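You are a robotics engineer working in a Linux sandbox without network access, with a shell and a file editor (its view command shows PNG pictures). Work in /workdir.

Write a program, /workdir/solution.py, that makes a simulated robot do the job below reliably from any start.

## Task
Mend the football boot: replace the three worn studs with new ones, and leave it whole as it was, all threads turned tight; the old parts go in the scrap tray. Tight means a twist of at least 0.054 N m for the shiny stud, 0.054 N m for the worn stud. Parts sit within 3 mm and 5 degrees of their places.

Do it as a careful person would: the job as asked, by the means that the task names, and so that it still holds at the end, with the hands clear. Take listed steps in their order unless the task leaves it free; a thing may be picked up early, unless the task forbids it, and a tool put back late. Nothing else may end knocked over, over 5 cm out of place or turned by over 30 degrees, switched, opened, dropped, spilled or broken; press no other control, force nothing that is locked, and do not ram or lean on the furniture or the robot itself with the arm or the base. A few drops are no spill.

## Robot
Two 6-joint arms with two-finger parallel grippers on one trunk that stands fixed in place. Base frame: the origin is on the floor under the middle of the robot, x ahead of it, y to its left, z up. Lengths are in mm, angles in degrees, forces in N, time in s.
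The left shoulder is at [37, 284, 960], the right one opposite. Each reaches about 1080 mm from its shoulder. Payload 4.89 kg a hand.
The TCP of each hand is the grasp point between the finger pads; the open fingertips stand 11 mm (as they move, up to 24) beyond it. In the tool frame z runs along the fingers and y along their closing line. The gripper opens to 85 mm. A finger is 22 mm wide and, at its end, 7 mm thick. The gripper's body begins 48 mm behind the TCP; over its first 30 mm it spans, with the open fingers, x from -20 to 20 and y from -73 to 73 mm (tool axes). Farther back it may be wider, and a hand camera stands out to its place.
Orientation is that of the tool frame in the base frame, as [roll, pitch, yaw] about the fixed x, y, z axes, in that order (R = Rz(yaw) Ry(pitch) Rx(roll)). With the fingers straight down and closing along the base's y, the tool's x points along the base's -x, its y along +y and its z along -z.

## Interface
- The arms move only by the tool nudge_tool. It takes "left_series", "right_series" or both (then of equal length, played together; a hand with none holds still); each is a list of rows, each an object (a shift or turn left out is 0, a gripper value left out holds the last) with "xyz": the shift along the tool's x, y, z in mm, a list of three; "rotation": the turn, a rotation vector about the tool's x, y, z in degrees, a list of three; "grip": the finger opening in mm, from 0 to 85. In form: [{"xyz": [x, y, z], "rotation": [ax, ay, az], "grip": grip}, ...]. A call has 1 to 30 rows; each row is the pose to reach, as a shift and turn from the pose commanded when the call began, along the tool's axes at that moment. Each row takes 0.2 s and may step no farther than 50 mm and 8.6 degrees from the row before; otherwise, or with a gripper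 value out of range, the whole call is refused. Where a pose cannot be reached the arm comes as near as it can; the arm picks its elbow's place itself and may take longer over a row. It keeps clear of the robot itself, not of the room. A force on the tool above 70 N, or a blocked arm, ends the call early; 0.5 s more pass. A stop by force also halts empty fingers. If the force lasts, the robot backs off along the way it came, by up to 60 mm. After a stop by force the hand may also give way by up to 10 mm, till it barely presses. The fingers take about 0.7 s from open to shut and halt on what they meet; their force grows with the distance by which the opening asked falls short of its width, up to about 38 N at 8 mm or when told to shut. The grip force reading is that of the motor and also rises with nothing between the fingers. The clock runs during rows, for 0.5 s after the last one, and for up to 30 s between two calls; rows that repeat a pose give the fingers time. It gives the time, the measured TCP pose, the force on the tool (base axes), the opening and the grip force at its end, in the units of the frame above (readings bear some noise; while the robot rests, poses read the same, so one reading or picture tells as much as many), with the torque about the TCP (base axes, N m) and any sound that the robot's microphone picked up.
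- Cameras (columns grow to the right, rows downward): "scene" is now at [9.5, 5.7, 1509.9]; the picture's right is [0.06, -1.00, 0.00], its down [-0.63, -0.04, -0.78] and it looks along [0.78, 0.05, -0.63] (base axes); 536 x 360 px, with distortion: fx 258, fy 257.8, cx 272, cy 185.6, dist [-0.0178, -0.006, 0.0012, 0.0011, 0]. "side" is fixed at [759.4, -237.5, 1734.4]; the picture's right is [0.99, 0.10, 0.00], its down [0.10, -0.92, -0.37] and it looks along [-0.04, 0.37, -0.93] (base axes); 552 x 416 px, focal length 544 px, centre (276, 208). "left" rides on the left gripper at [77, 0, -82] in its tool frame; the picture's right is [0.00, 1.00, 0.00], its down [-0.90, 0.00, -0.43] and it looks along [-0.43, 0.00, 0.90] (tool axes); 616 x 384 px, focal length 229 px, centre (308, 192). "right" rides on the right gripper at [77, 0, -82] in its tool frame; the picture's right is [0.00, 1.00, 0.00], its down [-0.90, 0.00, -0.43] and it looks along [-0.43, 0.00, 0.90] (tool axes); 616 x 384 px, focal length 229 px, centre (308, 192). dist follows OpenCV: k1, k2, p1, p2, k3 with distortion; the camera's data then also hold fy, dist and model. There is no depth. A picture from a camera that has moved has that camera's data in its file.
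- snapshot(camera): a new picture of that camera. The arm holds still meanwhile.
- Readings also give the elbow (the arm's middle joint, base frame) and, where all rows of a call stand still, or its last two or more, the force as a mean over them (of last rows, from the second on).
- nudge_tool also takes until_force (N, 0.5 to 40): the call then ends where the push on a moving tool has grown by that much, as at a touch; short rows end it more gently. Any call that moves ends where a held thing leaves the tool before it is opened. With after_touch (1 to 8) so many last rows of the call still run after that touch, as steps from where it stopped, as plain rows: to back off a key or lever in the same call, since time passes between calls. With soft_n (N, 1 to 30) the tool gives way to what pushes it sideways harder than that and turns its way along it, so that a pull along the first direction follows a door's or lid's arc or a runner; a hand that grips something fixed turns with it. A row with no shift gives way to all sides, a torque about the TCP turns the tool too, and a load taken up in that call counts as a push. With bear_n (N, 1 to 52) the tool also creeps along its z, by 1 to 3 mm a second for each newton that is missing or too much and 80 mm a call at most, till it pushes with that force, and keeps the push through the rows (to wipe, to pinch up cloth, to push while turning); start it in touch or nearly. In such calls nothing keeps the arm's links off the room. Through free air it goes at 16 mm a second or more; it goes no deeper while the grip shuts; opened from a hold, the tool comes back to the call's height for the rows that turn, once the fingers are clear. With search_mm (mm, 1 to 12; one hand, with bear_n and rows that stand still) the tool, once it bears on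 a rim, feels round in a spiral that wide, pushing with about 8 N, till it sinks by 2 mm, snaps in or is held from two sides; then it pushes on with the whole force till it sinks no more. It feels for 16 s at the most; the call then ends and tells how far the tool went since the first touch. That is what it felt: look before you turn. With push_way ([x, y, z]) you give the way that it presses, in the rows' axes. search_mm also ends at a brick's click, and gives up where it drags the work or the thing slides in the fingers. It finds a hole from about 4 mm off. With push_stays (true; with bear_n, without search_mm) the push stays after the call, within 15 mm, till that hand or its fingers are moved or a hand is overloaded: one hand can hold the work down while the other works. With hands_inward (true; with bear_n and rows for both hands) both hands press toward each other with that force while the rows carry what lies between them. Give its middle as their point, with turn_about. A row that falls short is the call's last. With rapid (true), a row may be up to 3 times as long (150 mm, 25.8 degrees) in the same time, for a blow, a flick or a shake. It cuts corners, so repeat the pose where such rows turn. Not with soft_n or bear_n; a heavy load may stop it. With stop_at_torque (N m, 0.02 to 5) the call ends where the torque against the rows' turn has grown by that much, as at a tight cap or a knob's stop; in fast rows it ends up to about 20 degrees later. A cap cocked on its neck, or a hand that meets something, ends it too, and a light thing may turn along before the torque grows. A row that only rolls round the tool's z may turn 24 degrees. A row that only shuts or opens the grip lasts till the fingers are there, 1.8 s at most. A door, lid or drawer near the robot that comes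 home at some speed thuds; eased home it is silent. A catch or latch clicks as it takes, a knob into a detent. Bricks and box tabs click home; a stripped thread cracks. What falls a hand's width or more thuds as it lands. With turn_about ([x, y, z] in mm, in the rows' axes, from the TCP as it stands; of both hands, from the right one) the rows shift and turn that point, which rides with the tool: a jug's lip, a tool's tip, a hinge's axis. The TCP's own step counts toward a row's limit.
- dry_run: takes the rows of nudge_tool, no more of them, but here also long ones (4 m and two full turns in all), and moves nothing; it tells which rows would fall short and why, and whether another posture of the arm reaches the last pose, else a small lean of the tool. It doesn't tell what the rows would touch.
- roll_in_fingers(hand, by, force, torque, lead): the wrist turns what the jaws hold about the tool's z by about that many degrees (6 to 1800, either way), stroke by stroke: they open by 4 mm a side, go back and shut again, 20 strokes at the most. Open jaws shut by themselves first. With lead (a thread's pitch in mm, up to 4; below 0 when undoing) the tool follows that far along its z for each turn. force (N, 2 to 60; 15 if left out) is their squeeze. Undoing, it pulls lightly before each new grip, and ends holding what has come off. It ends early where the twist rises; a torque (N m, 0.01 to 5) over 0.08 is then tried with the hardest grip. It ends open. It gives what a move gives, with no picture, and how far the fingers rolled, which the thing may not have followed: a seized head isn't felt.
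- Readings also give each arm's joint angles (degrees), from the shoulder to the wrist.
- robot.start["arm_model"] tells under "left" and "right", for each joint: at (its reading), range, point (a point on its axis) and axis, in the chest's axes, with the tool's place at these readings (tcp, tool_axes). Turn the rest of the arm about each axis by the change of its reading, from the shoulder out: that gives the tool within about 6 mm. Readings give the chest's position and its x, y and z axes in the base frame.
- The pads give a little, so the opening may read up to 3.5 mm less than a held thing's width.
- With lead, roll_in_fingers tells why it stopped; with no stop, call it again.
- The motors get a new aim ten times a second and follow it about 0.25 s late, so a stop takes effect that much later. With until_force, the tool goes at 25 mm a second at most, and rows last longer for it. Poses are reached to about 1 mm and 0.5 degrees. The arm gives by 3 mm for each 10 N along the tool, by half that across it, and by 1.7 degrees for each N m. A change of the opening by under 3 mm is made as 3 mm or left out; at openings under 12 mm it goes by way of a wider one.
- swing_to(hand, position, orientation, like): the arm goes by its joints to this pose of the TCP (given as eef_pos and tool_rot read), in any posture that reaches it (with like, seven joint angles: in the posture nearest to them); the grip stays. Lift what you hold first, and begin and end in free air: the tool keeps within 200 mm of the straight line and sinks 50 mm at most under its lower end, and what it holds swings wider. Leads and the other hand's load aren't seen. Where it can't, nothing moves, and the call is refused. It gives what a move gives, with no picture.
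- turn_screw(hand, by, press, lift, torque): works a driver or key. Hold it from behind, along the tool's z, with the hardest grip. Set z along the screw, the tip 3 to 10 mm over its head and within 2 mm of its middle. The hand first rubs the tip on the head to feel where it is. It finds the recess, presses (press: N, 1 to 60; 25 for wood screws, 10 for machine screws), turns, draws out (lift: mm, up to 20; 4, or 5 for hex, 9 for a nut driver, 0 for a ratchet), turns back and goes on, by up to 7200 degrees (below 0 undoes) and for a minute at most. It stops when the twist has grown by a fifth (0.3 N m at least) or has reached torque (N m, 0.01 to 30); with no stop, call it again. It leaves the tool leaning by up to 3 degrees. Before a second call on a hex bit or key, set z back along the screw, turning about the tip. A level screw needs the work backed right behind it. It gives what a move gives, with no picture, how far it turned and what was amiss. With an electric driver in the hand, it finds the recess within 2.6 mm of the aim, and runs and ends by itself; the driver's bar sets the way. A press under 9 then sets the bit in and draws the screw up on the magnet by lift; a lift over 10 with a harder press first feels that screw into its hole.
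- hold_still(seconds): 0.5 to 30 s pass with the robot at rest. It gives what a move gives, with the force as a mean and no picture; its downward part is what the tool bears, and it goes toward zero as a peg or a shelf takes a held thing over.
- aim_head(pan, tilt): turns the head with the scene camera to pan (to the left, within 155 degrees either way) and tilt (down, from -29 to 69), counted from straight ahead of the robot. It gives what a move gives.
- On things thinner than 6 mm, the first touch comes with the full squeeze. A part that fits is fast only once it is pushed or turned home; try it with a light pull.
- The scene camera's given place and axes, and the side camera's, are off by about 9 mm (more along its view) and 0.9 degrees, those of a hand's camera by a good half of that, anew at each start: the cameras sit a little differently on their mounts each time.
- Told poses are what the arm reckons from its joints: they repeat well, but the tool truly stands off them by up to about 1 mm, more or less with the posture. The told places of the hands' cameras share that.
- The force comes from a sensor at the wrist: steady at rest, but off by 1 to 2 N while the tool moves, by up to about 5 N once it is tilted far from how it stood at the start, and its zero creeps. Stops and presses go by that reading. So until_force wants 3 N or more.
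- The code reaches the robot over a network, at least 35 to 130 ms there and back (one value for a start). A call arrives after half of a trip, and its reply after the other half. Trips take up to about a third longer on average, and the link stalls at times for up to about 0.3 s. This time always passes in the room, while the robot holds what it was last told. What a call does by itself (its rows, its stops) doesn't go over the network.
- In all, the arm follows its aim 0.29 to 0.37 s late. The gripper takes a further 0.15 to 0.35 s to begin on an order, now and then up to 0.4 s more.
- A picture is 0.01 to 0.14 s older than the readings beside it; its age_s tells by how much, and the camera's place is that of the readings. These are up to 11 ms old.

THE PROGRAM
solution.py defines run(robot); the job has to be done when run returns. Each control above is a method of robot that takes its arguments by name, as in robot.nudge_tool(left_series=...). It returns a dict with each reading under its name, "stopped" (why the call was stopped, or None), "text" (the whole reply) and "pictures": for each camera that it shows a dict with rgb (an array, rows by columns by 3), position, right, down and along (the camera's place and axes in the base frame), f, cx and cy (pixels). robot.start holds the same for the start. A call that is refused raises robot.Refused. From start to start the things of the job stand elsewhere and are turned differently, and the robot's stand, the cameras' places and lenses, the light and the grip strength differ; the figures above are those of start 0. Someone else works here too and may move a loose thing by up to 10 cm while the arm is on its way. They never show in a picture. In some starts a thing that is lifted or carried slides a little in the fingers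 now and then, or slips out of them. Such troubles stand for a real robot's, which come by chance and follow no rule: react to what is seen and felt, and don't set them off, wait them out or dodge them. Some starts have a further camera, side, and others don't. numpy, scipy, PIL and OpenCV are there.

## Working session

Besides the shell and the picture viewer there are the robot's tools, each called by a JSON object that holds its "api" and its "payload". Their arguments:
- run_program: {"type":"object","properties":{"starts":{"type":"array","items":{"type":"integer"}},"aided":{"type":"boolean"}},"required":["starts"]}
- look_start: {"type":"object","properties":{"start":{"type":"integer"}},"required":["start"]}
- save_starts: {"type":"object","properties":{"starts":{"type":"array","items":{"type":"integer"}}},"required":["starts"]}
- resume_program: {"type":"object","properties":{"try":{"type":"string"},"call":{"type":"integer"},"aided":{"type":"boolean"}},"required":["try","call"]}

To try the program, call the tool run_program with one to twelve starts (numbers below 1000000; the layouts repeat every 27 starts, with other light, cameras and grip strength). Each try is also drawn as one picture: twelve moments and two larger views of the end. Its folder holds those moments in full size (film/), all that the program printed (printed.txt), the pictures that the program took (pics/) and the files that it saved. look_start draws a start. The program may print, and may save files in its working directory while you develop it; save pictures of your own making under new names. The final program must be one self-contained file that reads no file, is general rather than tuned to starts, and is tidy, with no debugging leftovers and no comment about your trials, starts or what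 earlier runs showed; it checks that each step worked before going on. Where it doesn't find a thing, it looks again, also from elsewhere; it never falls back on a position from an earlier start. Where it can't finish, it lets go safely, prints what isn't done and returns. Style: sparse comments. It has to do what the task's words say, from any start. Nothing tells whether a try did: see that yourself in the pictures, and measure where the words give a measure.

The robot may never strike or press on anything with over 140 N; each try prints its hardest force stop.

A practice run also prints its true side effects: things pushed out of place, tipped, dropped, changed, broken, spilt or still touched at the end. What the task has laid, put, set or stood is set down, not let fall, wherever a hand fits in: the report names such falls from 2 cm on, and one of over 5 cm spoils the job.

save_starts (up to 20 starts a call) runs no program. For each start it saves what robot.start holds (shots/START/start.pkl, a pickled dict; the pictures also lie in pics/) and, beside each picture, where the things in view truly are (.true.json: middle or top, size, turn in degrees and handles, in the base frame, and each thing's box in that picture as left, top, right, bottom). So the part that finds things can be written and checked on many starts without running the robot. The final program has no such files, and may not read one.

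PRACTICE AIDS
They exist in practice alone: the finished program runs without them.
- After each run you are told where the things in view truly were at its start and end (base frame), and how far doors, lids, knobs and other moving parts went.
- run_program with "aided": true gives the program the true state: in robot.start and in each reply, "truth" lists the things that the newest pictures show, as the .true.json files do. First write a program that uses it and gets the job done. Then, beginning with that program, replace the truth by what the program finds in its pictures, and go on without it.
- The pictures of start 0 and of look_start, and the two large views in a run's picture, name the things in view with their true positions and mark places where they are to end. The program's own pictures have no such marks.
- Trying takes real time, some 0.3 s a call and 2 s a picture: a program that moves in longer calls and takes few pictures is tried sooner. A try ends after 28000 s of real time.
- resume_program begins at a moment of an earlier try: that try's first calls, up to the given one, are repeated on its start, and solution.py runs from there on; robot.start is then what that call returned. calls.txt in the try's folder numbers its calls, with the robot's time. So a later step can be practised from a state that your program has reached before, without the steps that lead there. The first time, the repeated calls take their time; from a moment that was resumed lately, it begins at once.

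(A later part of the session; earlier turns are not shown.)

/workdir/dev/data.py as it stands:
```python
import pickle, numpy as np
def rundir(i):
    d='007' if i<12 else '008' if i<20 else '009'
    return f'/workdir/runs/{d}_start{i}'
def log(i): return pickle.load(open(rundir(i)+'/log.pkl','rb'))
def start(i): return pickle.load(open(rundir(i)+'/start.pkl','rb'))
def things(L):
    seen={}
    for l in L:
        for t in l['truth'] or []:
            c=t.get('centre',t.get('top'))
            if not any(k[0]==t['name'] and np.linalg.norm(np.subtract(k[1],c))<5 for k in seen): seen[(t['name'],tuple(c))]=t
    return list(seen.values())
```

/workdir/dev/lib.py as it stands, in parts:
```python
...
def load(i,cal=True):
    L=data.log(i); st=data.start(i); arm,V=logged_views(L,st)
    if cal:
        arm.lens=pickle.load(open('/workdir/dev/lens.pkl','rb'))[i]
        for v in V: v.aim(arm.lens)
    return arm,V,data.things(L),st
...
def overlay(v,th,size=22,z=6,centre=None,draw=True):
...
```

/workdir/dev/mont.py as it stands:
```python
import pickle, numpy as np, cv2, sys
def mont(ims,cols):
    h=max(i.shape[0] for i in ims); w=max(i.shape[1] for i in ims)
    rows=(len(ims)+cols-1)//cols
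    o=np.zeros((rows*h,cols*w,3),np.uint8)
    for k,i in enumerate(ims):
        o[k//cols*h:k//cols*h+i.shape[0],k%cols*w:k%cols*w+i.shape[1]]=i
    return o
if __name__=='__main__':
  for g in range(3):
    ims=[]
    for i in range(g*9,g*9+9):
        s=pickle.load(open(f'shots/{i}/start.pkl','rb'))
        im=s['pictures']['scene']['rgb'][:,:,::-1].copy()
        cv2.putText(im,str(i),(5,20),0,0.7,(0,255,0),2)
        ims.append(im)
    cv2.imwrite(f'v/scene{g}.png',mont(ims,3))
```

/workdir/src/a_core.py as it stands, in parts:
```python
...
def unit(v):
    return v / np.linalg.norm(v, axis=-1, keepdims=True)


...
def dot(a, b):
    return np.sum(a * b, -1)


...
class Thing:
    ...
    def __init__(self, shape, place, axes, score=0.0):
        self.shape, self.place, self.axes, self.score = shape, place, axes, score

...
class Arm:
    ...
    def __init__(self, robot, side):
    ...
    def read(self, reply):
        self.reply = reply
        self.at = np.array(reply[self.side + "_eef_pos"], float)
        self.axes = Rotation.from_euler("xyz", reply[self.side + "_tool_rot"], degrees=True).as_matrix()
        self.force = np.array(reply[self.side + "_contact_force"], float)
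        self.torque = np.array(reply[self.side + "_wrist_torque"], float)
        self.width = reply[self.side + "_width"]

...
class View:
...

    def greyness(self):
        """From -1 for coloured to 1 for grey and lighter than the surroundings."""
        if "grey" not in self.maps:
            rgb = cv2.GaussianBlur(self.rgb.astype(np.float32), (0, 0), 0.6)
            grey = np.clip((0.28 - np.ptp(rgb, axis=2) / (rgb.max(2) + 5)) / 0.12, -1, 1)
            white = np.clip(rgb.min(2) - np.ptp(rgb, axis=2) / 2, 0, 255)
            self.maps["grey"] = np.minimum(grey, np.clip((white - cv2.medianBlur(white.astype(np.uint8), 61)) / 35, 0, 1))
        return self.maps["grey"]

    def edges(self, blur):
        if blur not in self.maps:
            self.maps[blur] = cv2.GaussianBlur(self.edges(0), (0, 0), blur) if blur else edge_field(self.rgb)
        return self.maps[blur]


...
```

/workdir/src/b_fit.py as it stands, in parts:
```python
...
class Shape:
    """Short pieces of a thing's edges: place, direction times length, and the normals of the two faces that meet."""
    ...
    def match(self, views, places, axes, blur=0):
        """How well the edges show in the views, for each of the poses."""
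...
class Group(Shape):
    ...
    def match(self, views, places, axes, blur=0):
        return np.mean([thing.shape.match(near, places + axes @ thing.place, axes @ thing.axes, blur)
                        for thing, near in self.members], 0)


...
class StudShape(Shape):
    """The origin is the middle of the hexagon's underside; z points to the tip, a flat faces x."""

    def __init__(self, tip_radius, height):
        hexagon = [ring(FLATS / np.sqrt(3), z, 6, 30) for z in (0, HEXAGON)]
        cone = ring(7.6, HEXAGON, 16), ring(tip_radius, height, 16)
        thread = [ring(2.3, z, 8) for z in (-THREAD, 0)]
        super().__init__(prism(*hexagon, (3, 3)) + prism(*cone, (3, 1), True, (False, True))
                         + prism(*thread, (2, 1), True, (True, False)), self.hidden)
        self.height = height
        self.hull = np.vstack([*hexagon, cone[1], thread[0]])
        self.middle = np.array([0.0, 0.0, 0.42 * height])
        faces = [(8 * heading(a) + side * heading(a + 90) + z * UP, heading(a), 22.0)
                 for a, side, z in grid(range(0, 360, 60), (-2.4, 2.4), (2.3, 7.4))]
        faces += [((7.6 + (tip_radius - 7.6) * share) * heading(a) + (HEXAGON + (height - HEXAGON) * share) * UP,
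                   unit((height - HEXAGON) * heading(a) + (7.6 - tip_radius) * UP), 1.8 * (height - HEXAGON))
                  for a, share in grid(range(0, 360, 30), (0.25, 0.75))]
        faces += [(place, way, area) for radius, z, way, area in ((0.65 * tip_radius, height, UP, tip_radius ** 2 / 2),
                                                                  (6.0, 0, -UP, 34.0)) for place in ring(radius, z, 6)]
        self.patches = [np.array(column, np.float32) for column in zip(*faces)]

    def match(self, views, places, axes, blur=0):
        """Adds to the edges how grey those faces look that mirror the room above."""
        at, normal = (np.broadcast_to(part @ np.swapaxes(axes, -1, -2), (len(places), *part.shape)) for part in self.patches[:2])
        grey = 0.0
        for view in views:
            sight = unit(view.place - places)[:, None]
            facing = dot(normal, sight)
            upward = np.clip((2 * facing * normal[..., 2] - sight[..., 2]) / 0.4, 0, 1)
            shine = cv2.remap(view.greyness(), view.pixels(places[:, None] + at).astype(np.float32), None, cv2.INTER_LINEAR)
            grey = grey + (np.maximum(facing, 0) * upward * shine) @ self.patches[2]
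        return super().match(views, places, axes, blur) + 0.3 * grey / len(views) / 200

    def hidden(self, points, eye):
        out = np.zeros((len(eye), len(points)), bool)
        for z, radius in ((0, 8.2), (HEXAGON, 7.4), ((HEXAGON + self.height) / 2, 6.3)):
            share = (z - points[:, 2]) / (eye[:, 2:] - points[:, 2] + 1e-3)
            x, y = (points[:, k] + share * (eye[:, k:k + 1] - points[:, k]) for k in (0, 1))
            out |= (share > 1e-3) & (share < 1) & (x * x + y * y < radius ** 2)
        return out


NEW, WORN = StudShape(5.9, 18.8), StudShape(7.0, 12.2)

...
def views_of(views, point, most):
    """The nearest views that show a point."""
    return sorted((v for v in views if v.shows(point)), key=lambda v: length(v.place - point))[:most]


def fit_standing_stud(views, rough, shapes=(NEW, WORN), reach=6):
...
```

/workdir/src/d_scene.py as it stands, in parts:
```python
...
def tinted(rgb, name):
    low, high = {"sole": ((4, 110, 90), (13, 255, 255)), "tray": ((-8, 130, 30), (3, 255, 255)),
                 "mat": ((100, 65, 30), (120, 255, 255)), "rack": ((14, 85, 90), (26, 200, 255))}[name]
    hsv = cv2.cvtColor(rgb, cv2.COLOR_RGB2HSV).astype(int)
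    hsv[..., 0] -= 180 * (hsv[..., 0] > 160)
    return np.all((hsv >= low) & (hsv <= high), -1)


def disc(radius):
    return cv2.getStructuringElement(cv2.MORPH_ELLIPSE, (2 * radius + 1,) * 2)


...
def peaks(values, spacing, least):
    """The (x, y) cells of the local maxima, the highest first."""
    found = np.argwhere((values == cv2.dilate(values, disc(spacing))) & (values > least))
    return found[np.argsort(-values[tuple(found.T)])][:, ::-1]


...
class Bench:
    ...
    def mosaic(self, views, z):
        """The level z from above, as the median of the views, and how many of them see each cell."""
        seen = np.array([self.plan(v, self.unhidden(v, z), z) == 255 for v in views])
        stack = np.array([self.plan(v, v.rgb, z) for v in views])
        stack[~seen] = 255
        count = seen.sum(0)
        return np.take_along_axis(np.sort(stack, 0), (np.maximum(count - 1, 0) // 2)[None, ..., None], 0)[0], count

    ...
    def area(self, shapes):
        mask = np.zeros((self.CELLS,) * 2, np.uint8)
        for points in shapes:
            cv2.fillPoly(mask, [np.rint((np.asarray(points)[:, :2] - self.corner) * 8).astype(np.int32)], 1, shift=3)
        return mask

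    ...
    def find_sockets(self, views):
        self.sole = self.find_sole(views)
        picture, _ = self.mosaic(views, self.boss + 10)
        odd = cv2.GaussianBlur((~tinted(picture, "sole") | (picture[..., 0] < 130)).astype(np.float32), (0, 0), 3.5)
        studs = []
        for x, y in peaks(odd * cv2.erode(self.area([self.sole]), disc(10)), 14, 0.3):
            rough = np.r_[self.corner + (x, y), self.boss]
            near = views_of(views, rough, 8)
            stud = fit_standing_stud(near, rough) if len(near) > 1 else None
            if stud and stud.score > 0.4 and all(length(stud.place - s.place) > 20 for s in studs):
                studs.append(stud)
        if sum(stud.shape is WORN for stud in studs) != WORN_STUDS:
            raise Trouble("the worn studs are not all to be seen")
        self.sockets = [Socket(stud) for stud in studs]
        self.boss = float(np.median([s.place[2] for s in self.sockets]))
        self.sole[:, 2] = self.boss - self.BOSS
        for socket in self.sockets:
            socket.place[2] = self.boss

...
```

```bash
        self.block("clutter", clutter, self.mat + 45)
        self.block("tall clutter", cv2.erode(clutter, disc(24)), self.mat + 90)

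    def stud_spots(self, views, names):
        """Places, the likeliest first, around which the views show a ring of edges of a stud's size."""
        y, x = np.mgrid[-15:16, -15:16]
        far, around = np.hypot(x, y), np.arctan2(y, x)
        arcs = [np.exp(-((far - 8.3) / 2.0) ** 2 / 2 + 6 * np.cos(around - k * np.pi / 4)) for k in range(8)]
        spots, levels = [], self.supports()
        for name in names or levels:
            z, area = levels[name]
            total = count = 0.0
            for view in views:
                seen = cv2.erode(self.plan(view, self.unhidden(view, z), z + 9), disc(3)) == 255
                total, count = total + edge_field(self.plan(view, view.rgb, z + 9)) * seen[..., None], count + seen
            edges = (total / (count[..., None] + 0.7)).astype(np.float32)
            sectors = np.sort([sum(cv2.filter2D(edges[..., k], -1, arc * wave(2 * around) / arc.sum())
                                   for k, wave in enumerate((np.cos, np.sin))) for arc in arcs], 0)
            value = sectors[1:5].mean(0) * area
            spots += [(value[y, x], np.r_[self.corner + (x, y), z], name) for x, y in peaks(value, 9, 0.04)]
        return [spot[1:] for spot in sorted(spots, key=lambda spot: -spot[0])]

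    def loose_stud(self, views, spot, support):
        near = self.seeing(views, spot + 8 * UP, 5)
        shapes = (NEW, WORN) if any(s.mended and s.state != "worn" for s in self.sockets) else (NEW,)
        if len(near) < 2 or max(fit_loose_stud(near, spot, shape, False).score for shape in shapes) < 0.33:
            return None
        stud = max((fit_loose_stud(near, spot, shape) for shape in shapes), key=lambda f: f.score)
        stud.support, stud.middle, stud.tries = support, stud.at(stud.shape.middle), 0
        return stud if stud.score > 0.45 else None

    def find_loose(self, views, supports=None, most=14):
        found = []
        for spot, support in self.stud_spots(views, supports)[:most]:
            if all(length(spot + 8 * UP - stud.middle) > 13 or stud.score < 0.6 for stud in found):
                found += filter(None, [self.loose_stud(views, spot, support)])
        found.sort(key=lambda stud: -stud.score)
        return [stud for k, stud in enumerate(found) if all(length(stud.middle - s.middle) > 13 for s in found[:k])]
E
sed -i 's/^FLATS, HEXAGON, THREAD, PITCH = \(.*\)$/WORN_STUDS = 3\nFLATS, HEXAGON, THREAD, PITCH = \1/' src/a_core.py
cat > src/e_plan.py <<'E'


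# ---------------------------------------------------------------- planning

NARROW, HOVER = 28.0, 30.0      # the fingers' usual opening, and the height from which they come down


def leaning_hands(yaws, leans):
    """Hand orientations: each yaw with each lean toward each side."""
    yaw, lean, way = np.vstack([grid(yaws, [lean], range(0, 360, 30) if lean else [0]) for lean in leans]).T
    return turn(heading(way), lean) @ hand_axes(yaw)


def placed(local, P, R):
    return P[:, None].astype(np.float32) + local.astype(np.float32) @ R.transpose(0, 2, 1).astype(np.float32)


def lowest(R, opening):
    """The height of the hand's lowest point over the TCP."""
    balls = hand_balls(opening, 60)
    return (R[:, 2] @ balls[:, :3].T - balls[:, 3]).min(1)


def runs(good):
    """For each place in a ring of flags, how many in a row are set from there on."""
    twice = np.r_[good, good, False]
    return np.array([min(np.argmin(twice[k:]), len(good)) for k in range(len(good))])


class Planner:
    """Chooses poses and ways that an arm reaches and that keep off the things on the bench."""

    def __init__(self, bench, arm):
        self.bench, self.arm = bench, arm

    def clearance(self, P, R, opening, spacing=11, skip=(), held=None, table=True):
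        balls = hand_balls(round(opening), spacing)
        if held:
            balls = np.vstack([balls, np.c_[held.at(held.shape.hull), np.zeros(len(held.shape.hull))]])
        least = []
        for k in range(0, len(P), 500):
            points = placed(balls[:, :3], P[k:k + 500], R[k:k + 500])
            room = self.bench.room(points, skip)
            room = np.minimum(room, points[..., 2] - self.bench.mat) if table else room
            links = self.bench.room(self.arm.posture(P[k:k + 500], R[k:k + 500])[2], skip)
            least.append(np.minimum((room - balls[:, 3]).min(1), np.where(links < 60, links - 56, 60).min(1)))
        return np.concatenate(least) if least else np.zeros(0)

    def route(self, goal, opening):
        """Straight legs from where the hand is to a pose."""
        arm, bench = self.arm, self.bench
        room = lambda P, R: self.clearance(P, R, opening, held=arm.held)

        def free(a, b):
            P, R = arm.line(a, b, 10, 4)
            gaps = room(np.vstack([a[0], P]), np.vstack([a[1][None], R]))
            return arm.reaches(P, R, 2)[2:].all() and gaps.min() >= min(12, gaps[0] - 1.5, gaps[-1] - 1.5)

        def stations(p, R):
            middle, axes = bench.boot_frame()
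            aside = axes[:, 1] * np.sign((p - middle) @ axes[:, 1])
            inward = heading(bearing(arm.base - p))
            P = np.array([p - back * R[:, 2] + away * aside + pull * inward
                          for back, away in ((0, 0), (50, 0), (30, 50)) for pull in (0, 70, 150)])
            P = np.unique([np.maximum(P, [-9999, -9999, z]) for z in (bench.mat + 110, bench.boss + 60, bench.boss + 110)], axis=0)
            P = P.reshape(-1, 3)
            axes = np.broadcast_to(R, (len(P), 3, 3))
            return [(p, R)] + [(q, R) for q in P[arm.reaches(P, axes) & (room(P, axes) > 14)] if length(q - p) > 15]

        start = (arm.p, arm.R)
        if free(start, goal):
            return [goal]
        outs, ins = stations(*start), stations(*goal)
        leaves = functools.lru_cache(None)(lambda i: i == 0 or free(start, outs[i]))
        arrives = functools.lru_cache(None)(lambda j: j == 0 or free(ins[j], goal))
        way = lambda i, j: length(np.diff([start[0], outs[i][0], ins[j][0], goal[0]], axis=0)).sum()
        for i, j in sorted(itertools.product(range(len(outs)), range(len(ins))), key=lambda pair: way(*pair)):
            if leaves(i) and arrives(j) and free(outs[i], ins[j]):
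                return [outs[i]] * (i > 0) + [ins[j]] + [goal] * (j > 0)
        raise Trouble("the %s hand finds no free way" % arm.side)

    def viewpoint(self, target, distance, opening, side=None, yaw=None, taken=()):
        """A pose whose camera sees the target: from a given side if it can, and unlike the sides taken."""
        arm = self.arm
        R = leaning_hands(range(0, 360, 20), (0, 12, 24, 36))
        sides = R @ [np.sin(np.radians(12)), 0, -np.cos(np.radians(12))]
        cost = 0.04 * np.abs(arm.posture(target, R)[0][:, 3] - arm.posture(arm.p, arm.R)[0][3])
        cost += 0.3 * between(sides, UP) if side is None else between(sides, unit(side))
        cost += 0 if yaw is None else 0.3 * angle_between(R, hand_axes(yaw))
        cost -= np.min([np.minimum(between(sides, other), 38) for other in taken], 0) if len(taken) else 0
        for far in distance * np.array([1, 1.2, 1.45]):
            P = target + far * sides - R @ [77, 0, -82]
            along = np.arange(16, far, 8)
            sight = self.bench.room(target + sides[:, None] * along[:, None], ("anywhere",)) - np.minimum(0.35 * along - 5, 12)
            good = np.flatnonzero(arm.reaches(P, R, 20) & (sight.min(1) > 0))
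            good = good[self.clearance(P[good], R[good], opening, 22, held=arm.held) > 20]
            if len(good):
                best = good[cost[good].argmin()]
                return (P[best], R[best]), sides[best]
        return None, None

    def strokes(self, socket):
        """How to turn a stud from above: (sweep, lowest yaw, the hand's pose at yaw 0 from the stud's foot)."""
        plans, yaws = [], np.arange(0, 360, 4)
        for lean in (0, 8, -8, 14, -14, 20, -20, 26, -26):
            tipped = hand_axes(0, lean)
            corner = np.array([11.0 * np.sign(lean), 0, fingertip(FLATS)])
            p = 2.0 * UP - 6.5 * np.sign(lean) * heading(0) - tipped @ corner
            P, R = socket.place + turn(UP, yaws) @ p, turn(UP, yaws) @ tipped
            good = self.arm.reaches(P + THREAD * UP, R, 14) & self.arm.reaches(P + HOVER * UP, R, 5)
            good &= self.clearance(P, R, NARROW, 5.5, ("boot",)) > 2
            sweeps = 4 * (runs(good) - 1)
            if sweeps.max() >= 68:
                plans.append((min(sweeps.max(), 300) - 3 * abs(lean), (sweeps.max(), yaws[sweeps.argmax()], (p, tipped))))
        return max(plans, key=lambda plan: plan[0], default=(0, None))

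    def insertion(self, held, socket):
        """The hand's pose in which a held stud stands on the socket, and how far it can turn from there."""
        yaws = np.arange(360, 0, -5)
        R = turn(UP, yaws) @ held.axes.T
        P = socket.place + THREAD * UP - R @ held.place
        room = np.minimum(self.clearance(P, R, NARROW, 5.5), 7) - 1.5
        room[~(self.arm.reaches(P, R, 14) & self.arm.reaches(P + HOVER * UP, R, 6))] = -1
        camera_high = 2 * (R[0, 2, 0] > 0)
        plans = [(np.roll(room, -k)[:count + 1].min(), count, k) for count in (7, 9, 12) for k in range(len(yaws))]
        plans = [(least + count / 3 + camera_high - np.abs(self.arm.posture(P[k], R[k])[0][2]) / 60, count, k)
                 for least, count, k in plans if least > 0]
        if not plans:
            return None
        merit, count, k = max(plans)
        return merit, (P[k], R[k]), 5 * count

    def grasps(self, stud, straight):
        """Grasps that reach down to what a loose stud lies on, the best first: (merit, place, axes, opening).

        Straight ones close square on the hexagon and leave the thread free to go into a socket."""
        axis, hull = stud.axes[:, 2], stud.at(stud.shape.hull) - stud.middle
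        square = bearing(stud.axes[:, 1]) + np.arange(0, 360, 60) if abs(axis[2]) > 0.95 else bearing(axis) + np.array([0, 180])
        if straight:
            R, shifts = hand_axes(*grid(square, range(-36, 37, 3)).T), np.arange(-9, 9.1, 1.0)
        else:
            R, shifts = leaning_hands(square[0] + np.arange(0, 360, 15), (0, 8, 16, 26, 38)), np.arange(-6, 6.1, 3.0)
        R = R[self.arm.reaches(stud.middle - 16 * R[:, :, 2], R, 8)]
        shift, R = np.tile(shifts, len(R)), np.repeat(R, len(shifts), 0)
        local = hull @ R
        low, high = local[..., 1].min(1), local[..., 1].max(1)
        touching = [np.exp(-np.abs(local[..., 1] - end[:, None]) / 0.4) for end in (low, high)]
        contacts = [np.einsum("nk,nkd->nd", w, local) / w.sum(1, keepdims=True) for w in touching]
        offset = np.c_[(contacts[0][:, 0] + contacts[1][:, 0]) / 2 + shift, (low + high) / 2, 0 * shift]
        found = []
        for opening in (25, 28, 31, 34):
            gap = (opening - high + low) / 2
            P = stud.middle + np.einsum("nij,nj->ni", R, offset)
            depth = (stud.level + 1 - P[:, 2] - lowest(R, opening)) / R[:, 2, 2]
            P += depth[:, None] * R[:, :, 2]
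            tip = depth + fingertip(opening)
            cover = np.min([np.minimum(tip - c[:, 2], 11 - np.abs(c[:, 0] - offset[:, 0])) for c in contacts], 0)
            skew = between(unit(contacts[1] - contacts[0]), [0, 1, 0])
            merit = np.minimum(cover, 4.5) + 0.8 * np.minimum(gap, 4.5) - skew / 8 - between(R[:, :, 2], -UP) / 25
            good = (gap > 2.4) & (gap < 6.5) & (cover > (0.6 if straight else 2)) & (skew < 25)
            if straight:
                corners = placed(grid((-11, 11), [0], [fingertip(FLATS)]), P, R)
                good &= (((corners - stud.place) @ axis).min(1) > -2.4) & (between(R[:, :, 2], -axis) < 79)
            good = np.flatnonzero(good & self.arm.reaches(P + HOVER * UP, R, 5) & self.arm.reaches(P, R))
            skip = (stud.support,) if stud.support != "tray" else ()
            for spacing, most in ((11, 150), (4, 150)):
                room = np.min([self.clearance(P[good] + step, R[good], wide, spacing, skip, table=False) for step, wide in
                               ((0, opening), (-HOVER * R[good, :, 2], opening), (HOVER * UP, FLATS + 4))], 0)
                rated = merit[good] + 1.3 * np.minimum(room, 5)
                order = [k for k in np.argsort(-rated) if room[k] > 1.2][:most]
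                good, rated = good[order], rated[order]
            found += [(value, P[k], R[k], opening) for value, k in zip(rated, good)]
        return sorted(found, key=lambda grasp: -grasp[0])

    def setting_down(self, spots, lying):
        """The pose in which the held stud touches down at one of the spots; lying, its tip points back at the arm."""
        arm, held, opening = self.arm, self.arm.held, round(self.arm.width + 9)
        R = leaning_hands(range(0, 360, 15), (0, 10, 20, 32, 45))
        under = (R[:, 2] @ held.at(held.shape.hull).T).min(1)
        fall = np.maximum(under - lowest(R, opening), 0)
        axis = R @ held.axes[:, 2]
        cost = 1.5 * fall + between(R[:, :, 2], -UP) / 10 + np.abs(arm.posture(spots[0], R)[0][:, 3]) / 60
        if lying:
            cost += np.abs(between(axis, UP) - 90) / 4 + np.abs((bearing(axis) - bearing(arm.base - spots[0]) + 180) % 360 - 180) / 8
        best = None
        for spot in spots:
            P = spot - (R @ held.at(held.shape.middle)) * [1, 1, 0] + (fall - under)[:, None] * UP
            good = np.flatnonzero((fall < 10) & arm.reaches(P, R) & arm.reaches(P + (HOVER + 10) * UP, R, 5))
            good = good[np.argsort(cost[good])[:400]]
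            room = np.min([self.clearance(P[good] + rise * UP, R[good], opening, 7, held=held, table=False) for rise in (0, HOVER + 10)], 0)
            for k, gap in zip(good[room > 3], room[room > 3]):
                if best is None or cost[k] - min(gap, 12) < best[0]:
                    best = (cost[k] - min(gap, 12), (P[k], R[k]))
        return best and best[1]
E
cat > dev/lib.py <<'E'
import sys, glob, pickle, time
sys.path.insert(0,'/workdir/dev')
import data
from mont import mont
for _f in sorted(glob.glob('/workdir/src/*.py')): exec(compile(open(_f).read(),_f,'exec'))
np.set_printoptions(precision=2,suppress=True,linewidth=170)
class FakeRobot:
    def __init__(s,st): s.start=st
def logged_views(L,st,side='right',arm=None):
    arm=arm or Arm(FakeRobot(st),side); out=[]
    for l in L:
        if l['cam']!=side: continue
        arm.read(l['state']); v=View(l['pic'],arm); v.truth=l['truth']; v.tag=l['tag']; out.append(v)
    return arm,out
def load(i,cal=True):
    L=data.log(i); st=data.start(i); arm,V=logged_views(L,st)
    if cal:
        arm.lens=pickle.load(open('/workdir/dev/lens.pkl','rb'))[i]
        for v in V: v.aim(arm.lens)
    return arm,V,data.things(L),st
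def bench(i):
    arm,V,T,st=load(i)
    b=np.array([t for t in T if t['name']=='football boot'][0]['centre']); b[2]=870
    B=Bench(b+[20,-15,0]); B.find_sockets(V); B.find_plate(V)
    if B.find_box(V,'rack'): B.mat=B.boxes['rack'].place[2]
    B.find_box(V,'tray'); B.find_clutter(V); B.enter()
    return arm,V,T,B,st
def overlay(v,th,size=22,z=6,centre=None,draw=True):
    c=v.pixels(th.at(th.shape.middle) if centre is None else centre); x0,y0=np.rint(c).astype(int)-size
    M=np.array([[z,0,-x0*z+(z-1)/2],[0,z,-y0*z+(z-1)/2]],float)
    im=cv2.warpAffine(np.ascontiguousarray(v.rgb[:,:,::-1]),M,(2*size*z,)*2,flags=cv2.INTER_CUBIC)
    if draw:
        s=th.shape; eye=(v.place-th.place)@th.axes
        a,b=(f@eye>np.sum(f*s.place,1) for f in (s.left,s.right)); sh=np.where(s.smooth,a^b,a|b)
        if s.hider: sh&=~s.hider(s.place,eye[None].astype(np.float32))[0]
        for p in v.pixels(th.at(s.place[sh])): cv2.circle(im,tuple(np.rint(M@[*p,1]).astype(int)),1,(0,255,0),-1)
    return im
def label(im,t): cv2.putText(im,t,(2,14),0,0.45,(0,255,255),1); return im
def save_bench(B,fn):
    d=dict(B.__dict__); d['boxes']={k:(b.place,b.axes) for k,b in B.boxes.items()}
    d['sockets']=[s.__dict__ for s in B.sockets]; d['loose']=[{**s.__dict__,'shape':s.shape is NEW} for s in B.loose]
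    d['blocks']={k:v for k,v in B.blocks.items() if 'clutter' in k}
    pickle.dump(d,open(fn,'wb'))
def load_bench(fn):
    d=pickle.load(open(fn,'rb')); B=Bench.__new__(Bench); B.__dict__.update(d)
    B.boxes={k:Thing(box_shape(B.SIZES[k]),*v) for k,v in d['boxes'].items()}
    def mk(c,x):
        o=c.__new__(c); o.__dict__.update(x); return o
    B.sockets=[mk(Socket,s) for s in d['sockets']]; B.loose=[mk(Thing,{**s,'shape':NEW if s['shape'] else WORN}) for s in d['loose']]
    B.enter(); return B
E
cat > dev/t_b.py <<'E'
from lib import *
for i in map(int,sys.argv[1:]):
    t=time.time(); arm,V,T,B,st=bench(i); t1=time.time()
    B.loose=B.find_loose(V)
    tr=np.array([tt['centre'] for tt in T if tt['name']=='shiny stud' and tt['centre'][2]<850])
    so=np.array([tt['centre'] for tt in T if 'stud' in tt['name'] and tt['centre'][2]>850])
    err=np.array([(s.place-so[length(so-s.place).argmin()])[:2] for s in B.sockets])
    print(i,len(B.sockets),'sock',err.mean(0),'%.1f'%length(err-err.mean(0)).max(),'boss %.1f mat %.1f'%(B.boss,B.mat),list(B.boxes),*['[%s %.2f e%.1f]'%(s.support,s.score,length(tr-s.at([0,0,7])).min()) for s in B.loose],'%.0f %.0f'%(t1-t,time.time()-t1),flush=True)
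    save_bench(B,'/workdir/dev/benches/%d.pkl'%i)
E
mkdir -p dev/benches; cd dev; (python t_b.py $(seq 0 13) > /tmp/a.txt 2>&1 &) ; python t_b.py $(seq 14 26) > /tmp/b.txt 2>&1; sleep 20; cat /tmp/a.txt /tmp/b.txt
```

```text
0 6 sock [-0.13 -0.53] 0.4 boss 902.6 mat 742.1 ['plate', 'rack', 'tray'] [table 0.97 e0.7] [table 0.93 e1.3] [table 0.86 e1.9] [tray 0.47 e189.4] 9 13
1 6 sock [ 0.07 -0.97] 1.0 boss 901.7 mat 742.3 ['plate', 'rack', 'tray'] [table 0.97 e1.6] [table 0.81 e2.5] [table 0.81 e1.5] [plate 0.54 e59.1] 10 14
2 6 sock [-0.31 -0.14] 0.5 boss 901.9 mat 741.6 ['plate', 'rack', 'tray'] [table 0.88 e1.2] [rack 0.85 e1.0] [rack 0.84 e0.4] [plate 0.49 e101.2] 9 10
3 6 sock [ 0.49 -1.42] 0.9 boss 902.5 mat 742.4 ['plate', 'rack', 'tray'] [table 0.90 e1.0] [table 0.84 e1.5] [table 0.73 e352.5] [table 0.69 e2.0] [table 0.55 e386.8] [tray 0.45 e220.4] 8 13
4 6 sock [-0.11 -0.36] 0.5 boss 901.2 mat 741.4 ['plate', 'rack', 'tray'] [table 0.83 e1.1] [table 0.80 e0.9] [table 0.79 e1.4] [table 0.75 e361.0] [table 0.54 e407.8] 7 13
5 6 sock [ 0.18 -0.02] 0.3 boss 901.9 mat 741.5 ['plate', 'rack', 'tray'] [table 0.98 e0.6] [table 0.94 e1.5] [table 0.90 e0.5] 8 8
6 6 sock [-0.21 -0.62] 0.4 boss 901.3 mat 741.5 ['plate', 'rack', 'tray'] [table 0.97 e0.9] [table 0.83 e2.0] [rack 0.82 e1.3] [plate 0.50 e158.3] [tray 0.47 e227.5] 7 10
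7 6 sock [1.15 0.42] 0.4 boss 901.9 mat 742.0 ['plate', 'rack', 'tray'] [table 0.86 e1.8] [table 0.85 e2.0] [table 0.81 e1.2] 7 9
8 6 sock [-0.21  0.13] 0.4 boss 901.3 mat 742.3 ['plate', 'rack', 'tray'] [table 0.85 e0.6] [rack 0.84 e0.4] [table 0.64 e3.7] [table 0.61 e353.4] [table 0.56 e329.0] 7 12
9 6 sock [-1.23 -0.75] 1.0 boss 900.9 mat 741.6 ['plate', 'rack', 'tray'] [table 0.86 e2.2] [table 0.83 e0.9] [table 0.73 e1.2] [table 0.48 e362.9] 8 12
10 6 sock [ 0.09 -0.75] 1.0 boss 901.5 mat 741.9 ['plate', 'rack', 'tray'] [table 0.93 e0.8] [table 0.71 e0.7] [table 0.64 e1.4] [table 0.60 e409.6] [table 0.49 e429.2] 8 12
11 6 sock [0.16 0.81] 0.5 boss 901.7 mat 741.9 ['plate', 'rack', 'tray'] [table 0.91 e1.1] [table 0.81 e1.2] [table 0.77 e1.0] 8 9
12 6 sock [-0.3  -0.45] 0.6 boss 901.2 mat 742.0 ['plate', 'rack', 'tray'] [table 0.85 e1.0] [table 0.85 e0.7] [table 0.74 e0.7] 8 9
Traceback (most recent call last):
  File "/workdir/dev/t_b.py", line 3, in <module>
    t=time.time(); arm,V,T,B,st=bench(i); t1=time.time()
                                ~~~~~^^^
  File "/workdir/dev/lib.py", line 24, in bench
    B=Bench(b+[20,-15,0]); B.find_sockets(V); B.find_plate(V)
                           ~~~~~~~~~~~~~~^^^
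  File "/workdir/src/d_scene.py", line 194, in find_sockets
    raise Trouble("the worn studs are not all to be seen")
lib.Trouble: the worn studs are not all to be seen
14 6 sock [0.25 0.59] 0.5 boss 902.0 mat 742.7 ['plate', 'rack', 'tray'] [table 0.65 e0.9] [table 0.61 e1.3] [table 0.59 e2.4] 9 11
15 6 sock [-0.66 -0.75] 0.4 boss 902.1 mat 742.6 ['plate', 'rack', 'tray'] [table 0.99 e2.3] [table 0.97 e2.2] [table 0.95 e2.2] [table 0.47 e424.9] [plate 0.46 e132.4] 9 12
16 6 sock [-0.33  0.25] 0.9 boss 901.0 mat 741.5 ['plate', 'rack', 'tray'] [table 0.74 e1.2] [table 0.73 e1.6] [table 0.70 e1.1] 10 11
17 6 sock [ 0.05 -1.28] 0.9 boss 902.0 mat 741.8 ['plate', 'rack', 'tray'] [table 0.90 e0.9] [table 0.88 e0.8] [table 0.70 e1.2] [table 0.58 e364.7] [table 0.49 e346.9] 8 12
18 6 sock [0.16 0.29] 0.4 boss 901.6 mat 741.2 ['plate', 'rack', 'tray'] [table 0.93 e0.5] [table 0.86 e0.3] [table 0.85 e0.5] 8 10
19 6 sock [0.84 0.26] 0.4 boss 901.8 mat 742.5 ['plate', 'rack', 'tray'] [table 0.69 e1.8] [table 0.64 e2.1] [table 0.61 e2.0] [table 0.53 e353.8] 9 10
20 5 sock [0.46 0.44] 0.3 boss 901.1 mat 741.3 ['plate', 'rack', 'tray'] [table 0.85 e1.5] [table 0.74 e0.8] [table 0.73 e1.7] [boot 0.62 e222.5] [table 0.56 e347.0] 8 11
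21 6 sock [ 0.03 -0.02] 0.6 boss 901.9 mat 742.5 ['plate', 'rack', 'tray'] [table 0.81 e1.1] [table 0.76 e1.2] [table 0.60 e1.8] 7 9
22 6 sock [-0.21 -1.13] 0.9 boss 901.2 mat 741.9 ['plate', 'rack', 'tray'] [table 0.83 e1.1] [table 0.79 e0.6] [table 0.73 e1.5] [table 0.48 e377.7] 7 11
23 6 sock [0.22 0.37] 0.4 boss 901.7 mat 742.1 ['plate', 'rack', 'tray'] [table 0.93 e1.3] [table 0.84 e1.2] [rack 0.78 e0.8] [plate 0.55 e119.9] 9 11
24 6 sock [-0.27 -1.26] 0.8 boss 901.2 mat 741.4 ['plate', 'rack', 'tray'] [table 0.81 e0.2] [rack 0.79 e0.7] [table 0.79 e0.7] [table 0.57 e403.0] 8 12
25 6 sock [-0.32 -0.7 ] 0.7 boss 901.6 mat 742.5 ['plate', 'rack', 'tray'] [table 0.82 e2.1] [table 0.77 e1.1] [table 0.66 e0.5] [table 0.49 e369.2] 7 10
26 6 sock [ 0.9  -0.29] 0.7 boss 902.3 mat 742.0 ['plate', 'rack', 'tray'] [rack 0.84 e1.8] [table 0.75 e2.3] [table 0.69 e366.8] [table 0.64 e3.4] [table 0.51 e377.9] 9 12
```

```bash
cd /workdir/dev && cat > t_c.py <<'E'
from lib import *
ims=[]
for i in (13,20,19,0):
    arm,V,T,st=load(i)
    for tt in T:
        if 'stud' in tt['name'] and tt['centre'][2]>850:
            r=np.r_[tt['centre'][:2],902]; near=views_of(V,r,8)
            fs=[fit_standing_stud(near,r,(s,)) for s in (NEW,WORN)]
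            print(i,tt['name'],*['%.2f/%.2f %s'%(f.score,Shape.match(f.shape,near,f.place[None],f.axes)[0],f.place-r) for f in fs])
            if i in(13,20): ims+=[overlay(near[0],fs[0],20,5,draw=False),overlay(near[0],fs[tt['name'][0]=='w'],20,5),overlay(near[3],fs[0],20,5,draw=False),overlay(near[3],fs[tt['name'][0]=='w'],20,5)]
cv2.imwrite('/workdir/v/m.png',mont(ims,8))
E
python t_c.py
```

```text
13 shiny stud 0.92/0.80 [ 0.21 -1.08 -1.18] 0.66/0.55 [ 0.12 -1.13 -1.04]
13 shiny stud 0.83/0.71 [-0.43 -1.04 -1.23] 0.71/0.56 [-0.55 -1.74  5.37]
13 shiny stud 0.70/0.58 [ 0.   -1.58 -2.5 ] 0.73/0.59 [-0.56 -1.35  4.91]
13 worn stud 0.40/0.51 [ 0.23 -0.81 -0.61] 0.61/0.79 [ 0.19 -0.95 -0.58]
13 worn stud 0.45/0.54 [ 0.27 -1.17 -1.27] 0.59/0.76 [ 0.2  -1.21 -1.37]
13 worn stud 0.52/0.64 [-0.53 -0.91 -8.56] 0.66/0.82 [-0.88 -0.85 -0.21]
20 shiny stud 0.85/0.75 [ 0.55  0.62 -0.71] 0.57/0.43 [0.08 1.17 5.02]
20 shiny stud 0.89/0.81 [ 0.38  0.28 -1.25] 0.59/0.50 [ 0.48 -0.68  5.02]
20 shiny stud 0.71/0.65 [ 0.55  0.19 -1.41] 0.49/0.45 [-0.    0.52  5.13]
20 worn stud 0.52/0.65 [ 0.54  0.74 -0.5 ] 0.74/0.93 [ 0.45  0.66 -0.41]
20 worn stud 0.49/0.55 [ 0.49  0.24 -0.24] 0.66/0.80 [ 0.48  0.28 -0.81]
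20 worn stud 0.43/0.55 [-0.04  0.61 -8.56] 0.79/0.96 [ 0.37  0.25 -0.57]
19 shiny stud 0.85/0.74 [ 0.78  0.42 -0.61] 0.58/0.43 [0.07 0.6  5.51]
19 shiny stud 0.84/0.74 [ 0.61 -0.06 -0.23] 0.64/0.51 [ 0.34 -0.17  5.69]
19 shiny stud 0.69/0.60 [ 1.06  0.02 -1.31] 0.60/0.51 [0.74 0.23 5.92]
19 worn stud 0.35/0.48 [ 0.79  0.3  -8.48] 0.69/0.87 [ 0.71  0.56 -0.09]
19 worn stud 0.43/0.50 [0.82 0.27 0.6 ] 0.58/0.74 [ 0.93  0.39 -0.12]
19 worn stud 0.47/0.58 [-0.43 -0.16 -6.27] 0.62/0.77 [0.88 0.19 0.03]
0 shiny stud 0.79/0.67 [-0.04 -0.26  0.61] 0.55/0.43 [-0.02 -0.23  3.66]
0 shiny stud 0.95/0.83 [ 0.06 -0.45 -0.26] 0.57/0.43 [-0.01 -1.73  6.09]
0 shiny stud 0.82/0.72 [-0.18 -0.68 -0.09] 0.47/0.34 [-0.83 -0.89  6.16]
0 worn stud 0.49/0.59 [-0.   -0.19  1.07] 0.65/0.83 [-0.07 -0.31  1.13]
0 worn stud 0.55/0.61 [-0.03 -0.82  0.83] 0.77/0.93 [ 0.02 -0.81  0.6 ]
0 worn stud 0.49/0.61 [-0.6  -0.62  0.66] 0.76/0.93 [-0.51 -0.65  0.68]
```

View /workdir/v/m.png

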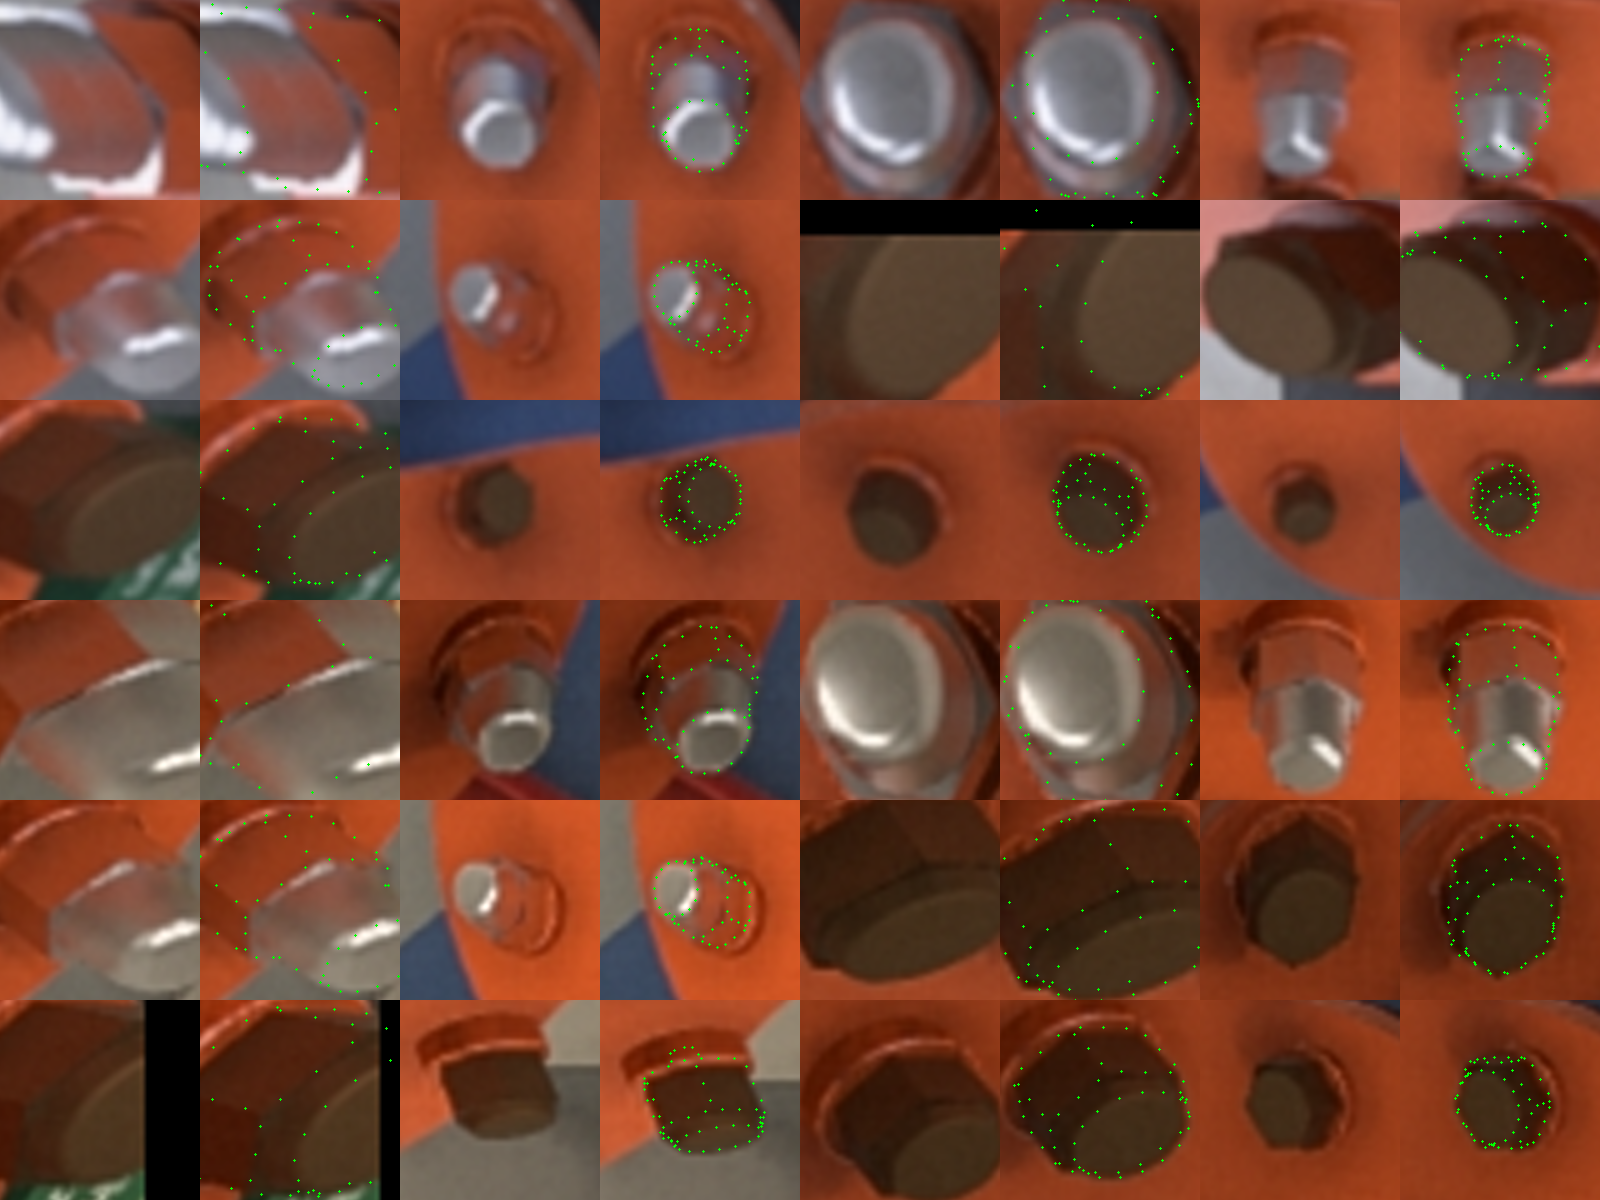

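```bash
cd /workdir && python - <<'E'
p='src/a_core.py'; s=open(p).read()
a=s.index('    def greyness'); b=s.index('    def edges(self')
s=s[:a]+'''    def likeness(self, shiny):
        """From -1 to 1: how much each pixel looks like bright steel, or else like a worn stud's dark brown."""
        name = "steel" if shiny else "brown"
        if name not in self.maps:
            rgb = cv2.GaussianBlur(self.rgb.astype(np.float32), (0, 0), 0.6)
            spread, (red, green, blue) = np.ptp(rgb, axis=2), cv2.split(rgb + 1)
            white = np.clip(rgb.min(2) - spread / 2, 0, 255)
            if shiny:
                signs = [(0.28 - spread / (rgb.max(2) + 5)) / 0.12,
                         np.maximum(white - cv2.medianBlur(white.astype(np.uint8), 61), 0) / 35]
            else:
                signs = [(0.75 - blue / red) / 0.15, (green / red - 0.45) / 0.12, (135 - red) / 25]
            self.maps[name] = np.clip(np.min(signs, 0), -1, 1)
        return self.maps[name]

'''+s[b:]
open(p,'w').write(s)
p='src/b_fit.py'; s=open(p).read()
s=s.replace("def __init__(self, tip_radius, height):","def __init__(self, tip_radius, height, shiny):").replace("        self.height = height\n","        self.height, self.shiny = height, shiny\n")
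s=s.replace("StudShape(5.9, 18.8), StudShape(7.0, 12.2)","StudShape(5.9, 18.8, True), StudShape(7.0, 12.2, False)")
a=s.index('        """Adds to the edges'); b=s.index('    def hidden(self')
s=s[:a]+'''        """Adds the faces' colour to the edges; of a shiny stud those faces count that mirror the room above."""
        at, normal = (np.broadcast_to(part @ np.swapaxes(axes, -1, -2), (len(places), *part.shape)) for part in self.patches[:2])
        colour = 0.0
        for view in views:
            sight = unit(view.place - places)[:, None]
            facing = dot(normal, sight)
            counts = np.clip((2 * facing * normal[..., 2] - sight[..., 2]) / 0.4, 0, 1) if self.shiny else 0.7
            pixels = view.pixels(places[:, None] + at).astype(np.float32)
            like = cv2.remap(view.likeness(self.shiny), pixels, None, cv2.INTER_LINEAR)
            colour = colour + (np.maximum(facing, 0) * counts * like) @ self.patches[2]
        return super().match(views, places, axes, blur) + 0.3 * colour / len(views) / 200

'''+s[b:]
open(p,'w').write(s)
p='src/d_scene.py'; s=open(p).read()
s=s.replace('''        picture, _ = self.mosaic(views, self.boss + 10)
        odd = cv2.GaussianBlur((~tinted(picture, "sole") | (picture[..., 0] < 130)).astype(np.float32), (0, 0), 3.5)
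        studs = []
        for x, y in peaks(odd * cv2.erode(self.area([self.sole]), disc(10)), 14, 0.3):
''','''        tips = [self.mosaic(views, self.boss + shape.height - 2)[0] for shape in (NEW, WORN)]
        odd = np.mean([~tinted(picture, "sole") | (picture[..., 0] < 130) for picture in tips], 0)
        studs = []
        for x, y in peaks(cv2.GaussianBlur(odd, (0, 0), 3.5) * cv2.erode(self.area([self.sole]), disc(10)), 10, 0.2):
''').replace("stud.score > 0.4 and all","stud.score > 0.5 and all")
open(p,'w').write(s)
E
cd dev; python t_c.py | cut -c1-90; (python t_b.py $(seq 0 13) > /tmp/a.txt 2>&1 &) ; python t_b.py $(seq 14 26) > /tmp/b.txt 2>&1; sleep 30; cat /tmp/a.txt /tmp/b.txt | cut -c1-50
```

```text
13 shiny stud 0.92/0.80 [ 0.21 -1.08 -1.18] 0.41/0.55 [ 0.13 -1.14 -1.08]
13 shiny stud 0.83/0.71 [-0.43 -1.04 -1.23] 0.42/0.56 [-0.69 -1.76  5.62]
13 shiny stud 0.70/0.58 [ 0.   -1.58 -2.5 ] 0.48/0.58 [-0.83 -1.45  5.61]
13 worn stud 0.40/0.51 [ 0.23 -0.81 -0.61] 0.98/0.79 [ 0.2  -0.94 -0.57]
13 worn stud 0.45/0.54 [ 0.27 -1.17 -1.27] 0.93/0.76 [ 0.22 -1.18 -1.39]
13 worn stud 0.52/0.64 [-0.53 -0.91 -8.56] 0.98/0.82 [-0.76 -0.81 -0.38]
20 shiny stud 0.85/0.75 [ 0.55  0.62 -0.71] 0.44/0.52 [ 0.23  0.09 -0.42]
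20 shiny stud 0.89/0.81 [ 0.38  0.28 -1.25] 0.46/0.49 [0.47 0.03 0.17]
20 shiny stud 0.71/0.65 [ 0.55  0.19 -1.41] 0.37/0.45 [-0.47  0.2   6.15]
20 worn stud 0.52/0.65 [ 0.54  0.74 -0.5 ] 1.09/0.93 [ 0.49  0.68 -0.43]
20 worn stud 0.49/0.55 [ 0.49  0.24 -0.24] 0.92/0.80 [ 0.52  0.34 -0.8 ]
20 worn stud 0.43/0.55 [-0.04  0.61 -8.56] 1.08/0.96 [ 0.36  0.23 -0.54]
19 shiny stud 0.85/0.74 [ 0.78  0.42 -0.61] 0.39/0.53 [ 0.76  0.39 -0.53]
19 shiny stud 0.84/0.74 [ 0.61 -0.06 -0.23] 0.38/0.52 [0.32 0.32 5.61]
19 shiny stud 0.69/0.60 [ 1.06  0.02 -1.31] 0.40/0.52 [0.92 0.27 5.97]
19 worn stud 0.35/0.48 [ 0.79  0.3  -8.48] 1.05/0.87 [ 0.71  0.58 -0.09]
19 worn stud 0.43/0.50 [0.82 0.27 0.6 ] 0.87/0.74 [ 0.97  0.48 -0.18]
19 worn stud 0.47/0.58 [-0.43 -0.16 -6.27] 0.90/0.77 [0.9  0.19 0.04]
0 shiny stud 0.79/0.67 [-0.04 -0.26  0.61] 0.32/0.48 [-0.   -0.35  0.79]
0 shiny stud 0.95/0.83 [ 0.06 -0.45 -0.26] 0.34/0.49 [-0.04 -1.47  1.81]
0 shiny stud 0.82/0.72 [-0.18 -0.68 -0.09] 0.26/0.41 [ 0.04 -0.65 -0.06]
0 worn stud 0.49/0.59 [-0.   -0.19  1.07] 1.02/0.83 [-0.12 -0.32  1.21]
0 worn stud 0.55/0.61 [-0.03 -0.82  0.83] 1.11/0.93 [ 0.04 -0.79  0.58]
0 worn stud 0.49/0.61 [-0.6  -0.62  0.66] 1.12/0.93 [-0.49 -0.59  0.62]
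0 6 sock [-0.13 -0.54] 0.4 boss 902.6 mat 742.2 ['
1 6 sock [ 0.06 -0.98] 0.9 boss 901.8 mat 742.3 ['
2 6 sock [-0.31 -0.14] 0.5 boss 901.8 mat 741.6 ['
3 6 sock [ 0.78 -1.01] 1.9 boss 902.5 mat 742.4 ['
4 5 sock [-0.1  -0.31] 0.5 boss 901.4 mat 741.5 ['
5 6 sock [0.32 0.  ] 0.4 boss 901.8 mat 741.5 ['pl
6 6 sock [-0.1  -0.42] 1.3 boss 901.4 mat 741.5 ['
7 6 sock [1.15 0.44] 0.4 boss 901.9 mat 742.1 ['pl
8 6 sock [-0.17  0.16] 0.5 boss 901.2 mat 742.3 ['
9 5 sock [-1.06 -0.68] 0.8 boss 901.0 mat 741.6 ['
10 6 sock [ 0.09 -0.77] 1.1 boss 901.6 mat 742.0 [
11 6 sock [0.15 0.8 ] 0.5 boss 901.7 mat 742.0 ['p
12 5 sock [-0.19 -0.43] 0.4 boss 901.4 mat 742.0 [
13 6 sock [ 0.05 -1.09] 0.5 boss 900.8 mat 742.1 [
14 6 sock [0.23 0.55] 0.5 boss 902.2 mat 742.7 ['p
15 6 sock [-0.6  -0.77] 0.6 boss 902.0 mat 742.6 [
16 6 sock [-0.47  0.2 ] 1.1 boss 901.1 mat 741.6 [
17 6 sock [ 0.08 -1.28] 0.9 boss 902.0 mat 741.9 [
18 6 sock [0.17 0.33] 0.4 boss 901.6 mat 741.2 ['p
19 6 sock [0.87 0.3 ] 0.4 boss 901.7 mat 742.5 ['p
20 5 sock [0.45 0.44] 0.3 boss 901.2 mat 741.4 ['p
21 6 sock [ 0.05 -0.04] 0.6 boss 902.0 mat 742.5 [
22 6 sock [-0.2  -1.13] 0.9 boss 901.2 mat 741.8 [
23 6 sock [0.22 0.39] 0.4 boss 901.6 mat 742.1 ['p
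24 6 sock [ 0.04 -0.86] 2.2 boss 901.1 mat 741.4 [
25 6 sock [-0.31 -0.7 ] 0.7 boss 901.5 mat 742.5 [
26 6 sock [ 0.92 -0.29] 0.7 boss 902.3 mat 742.0 [
```

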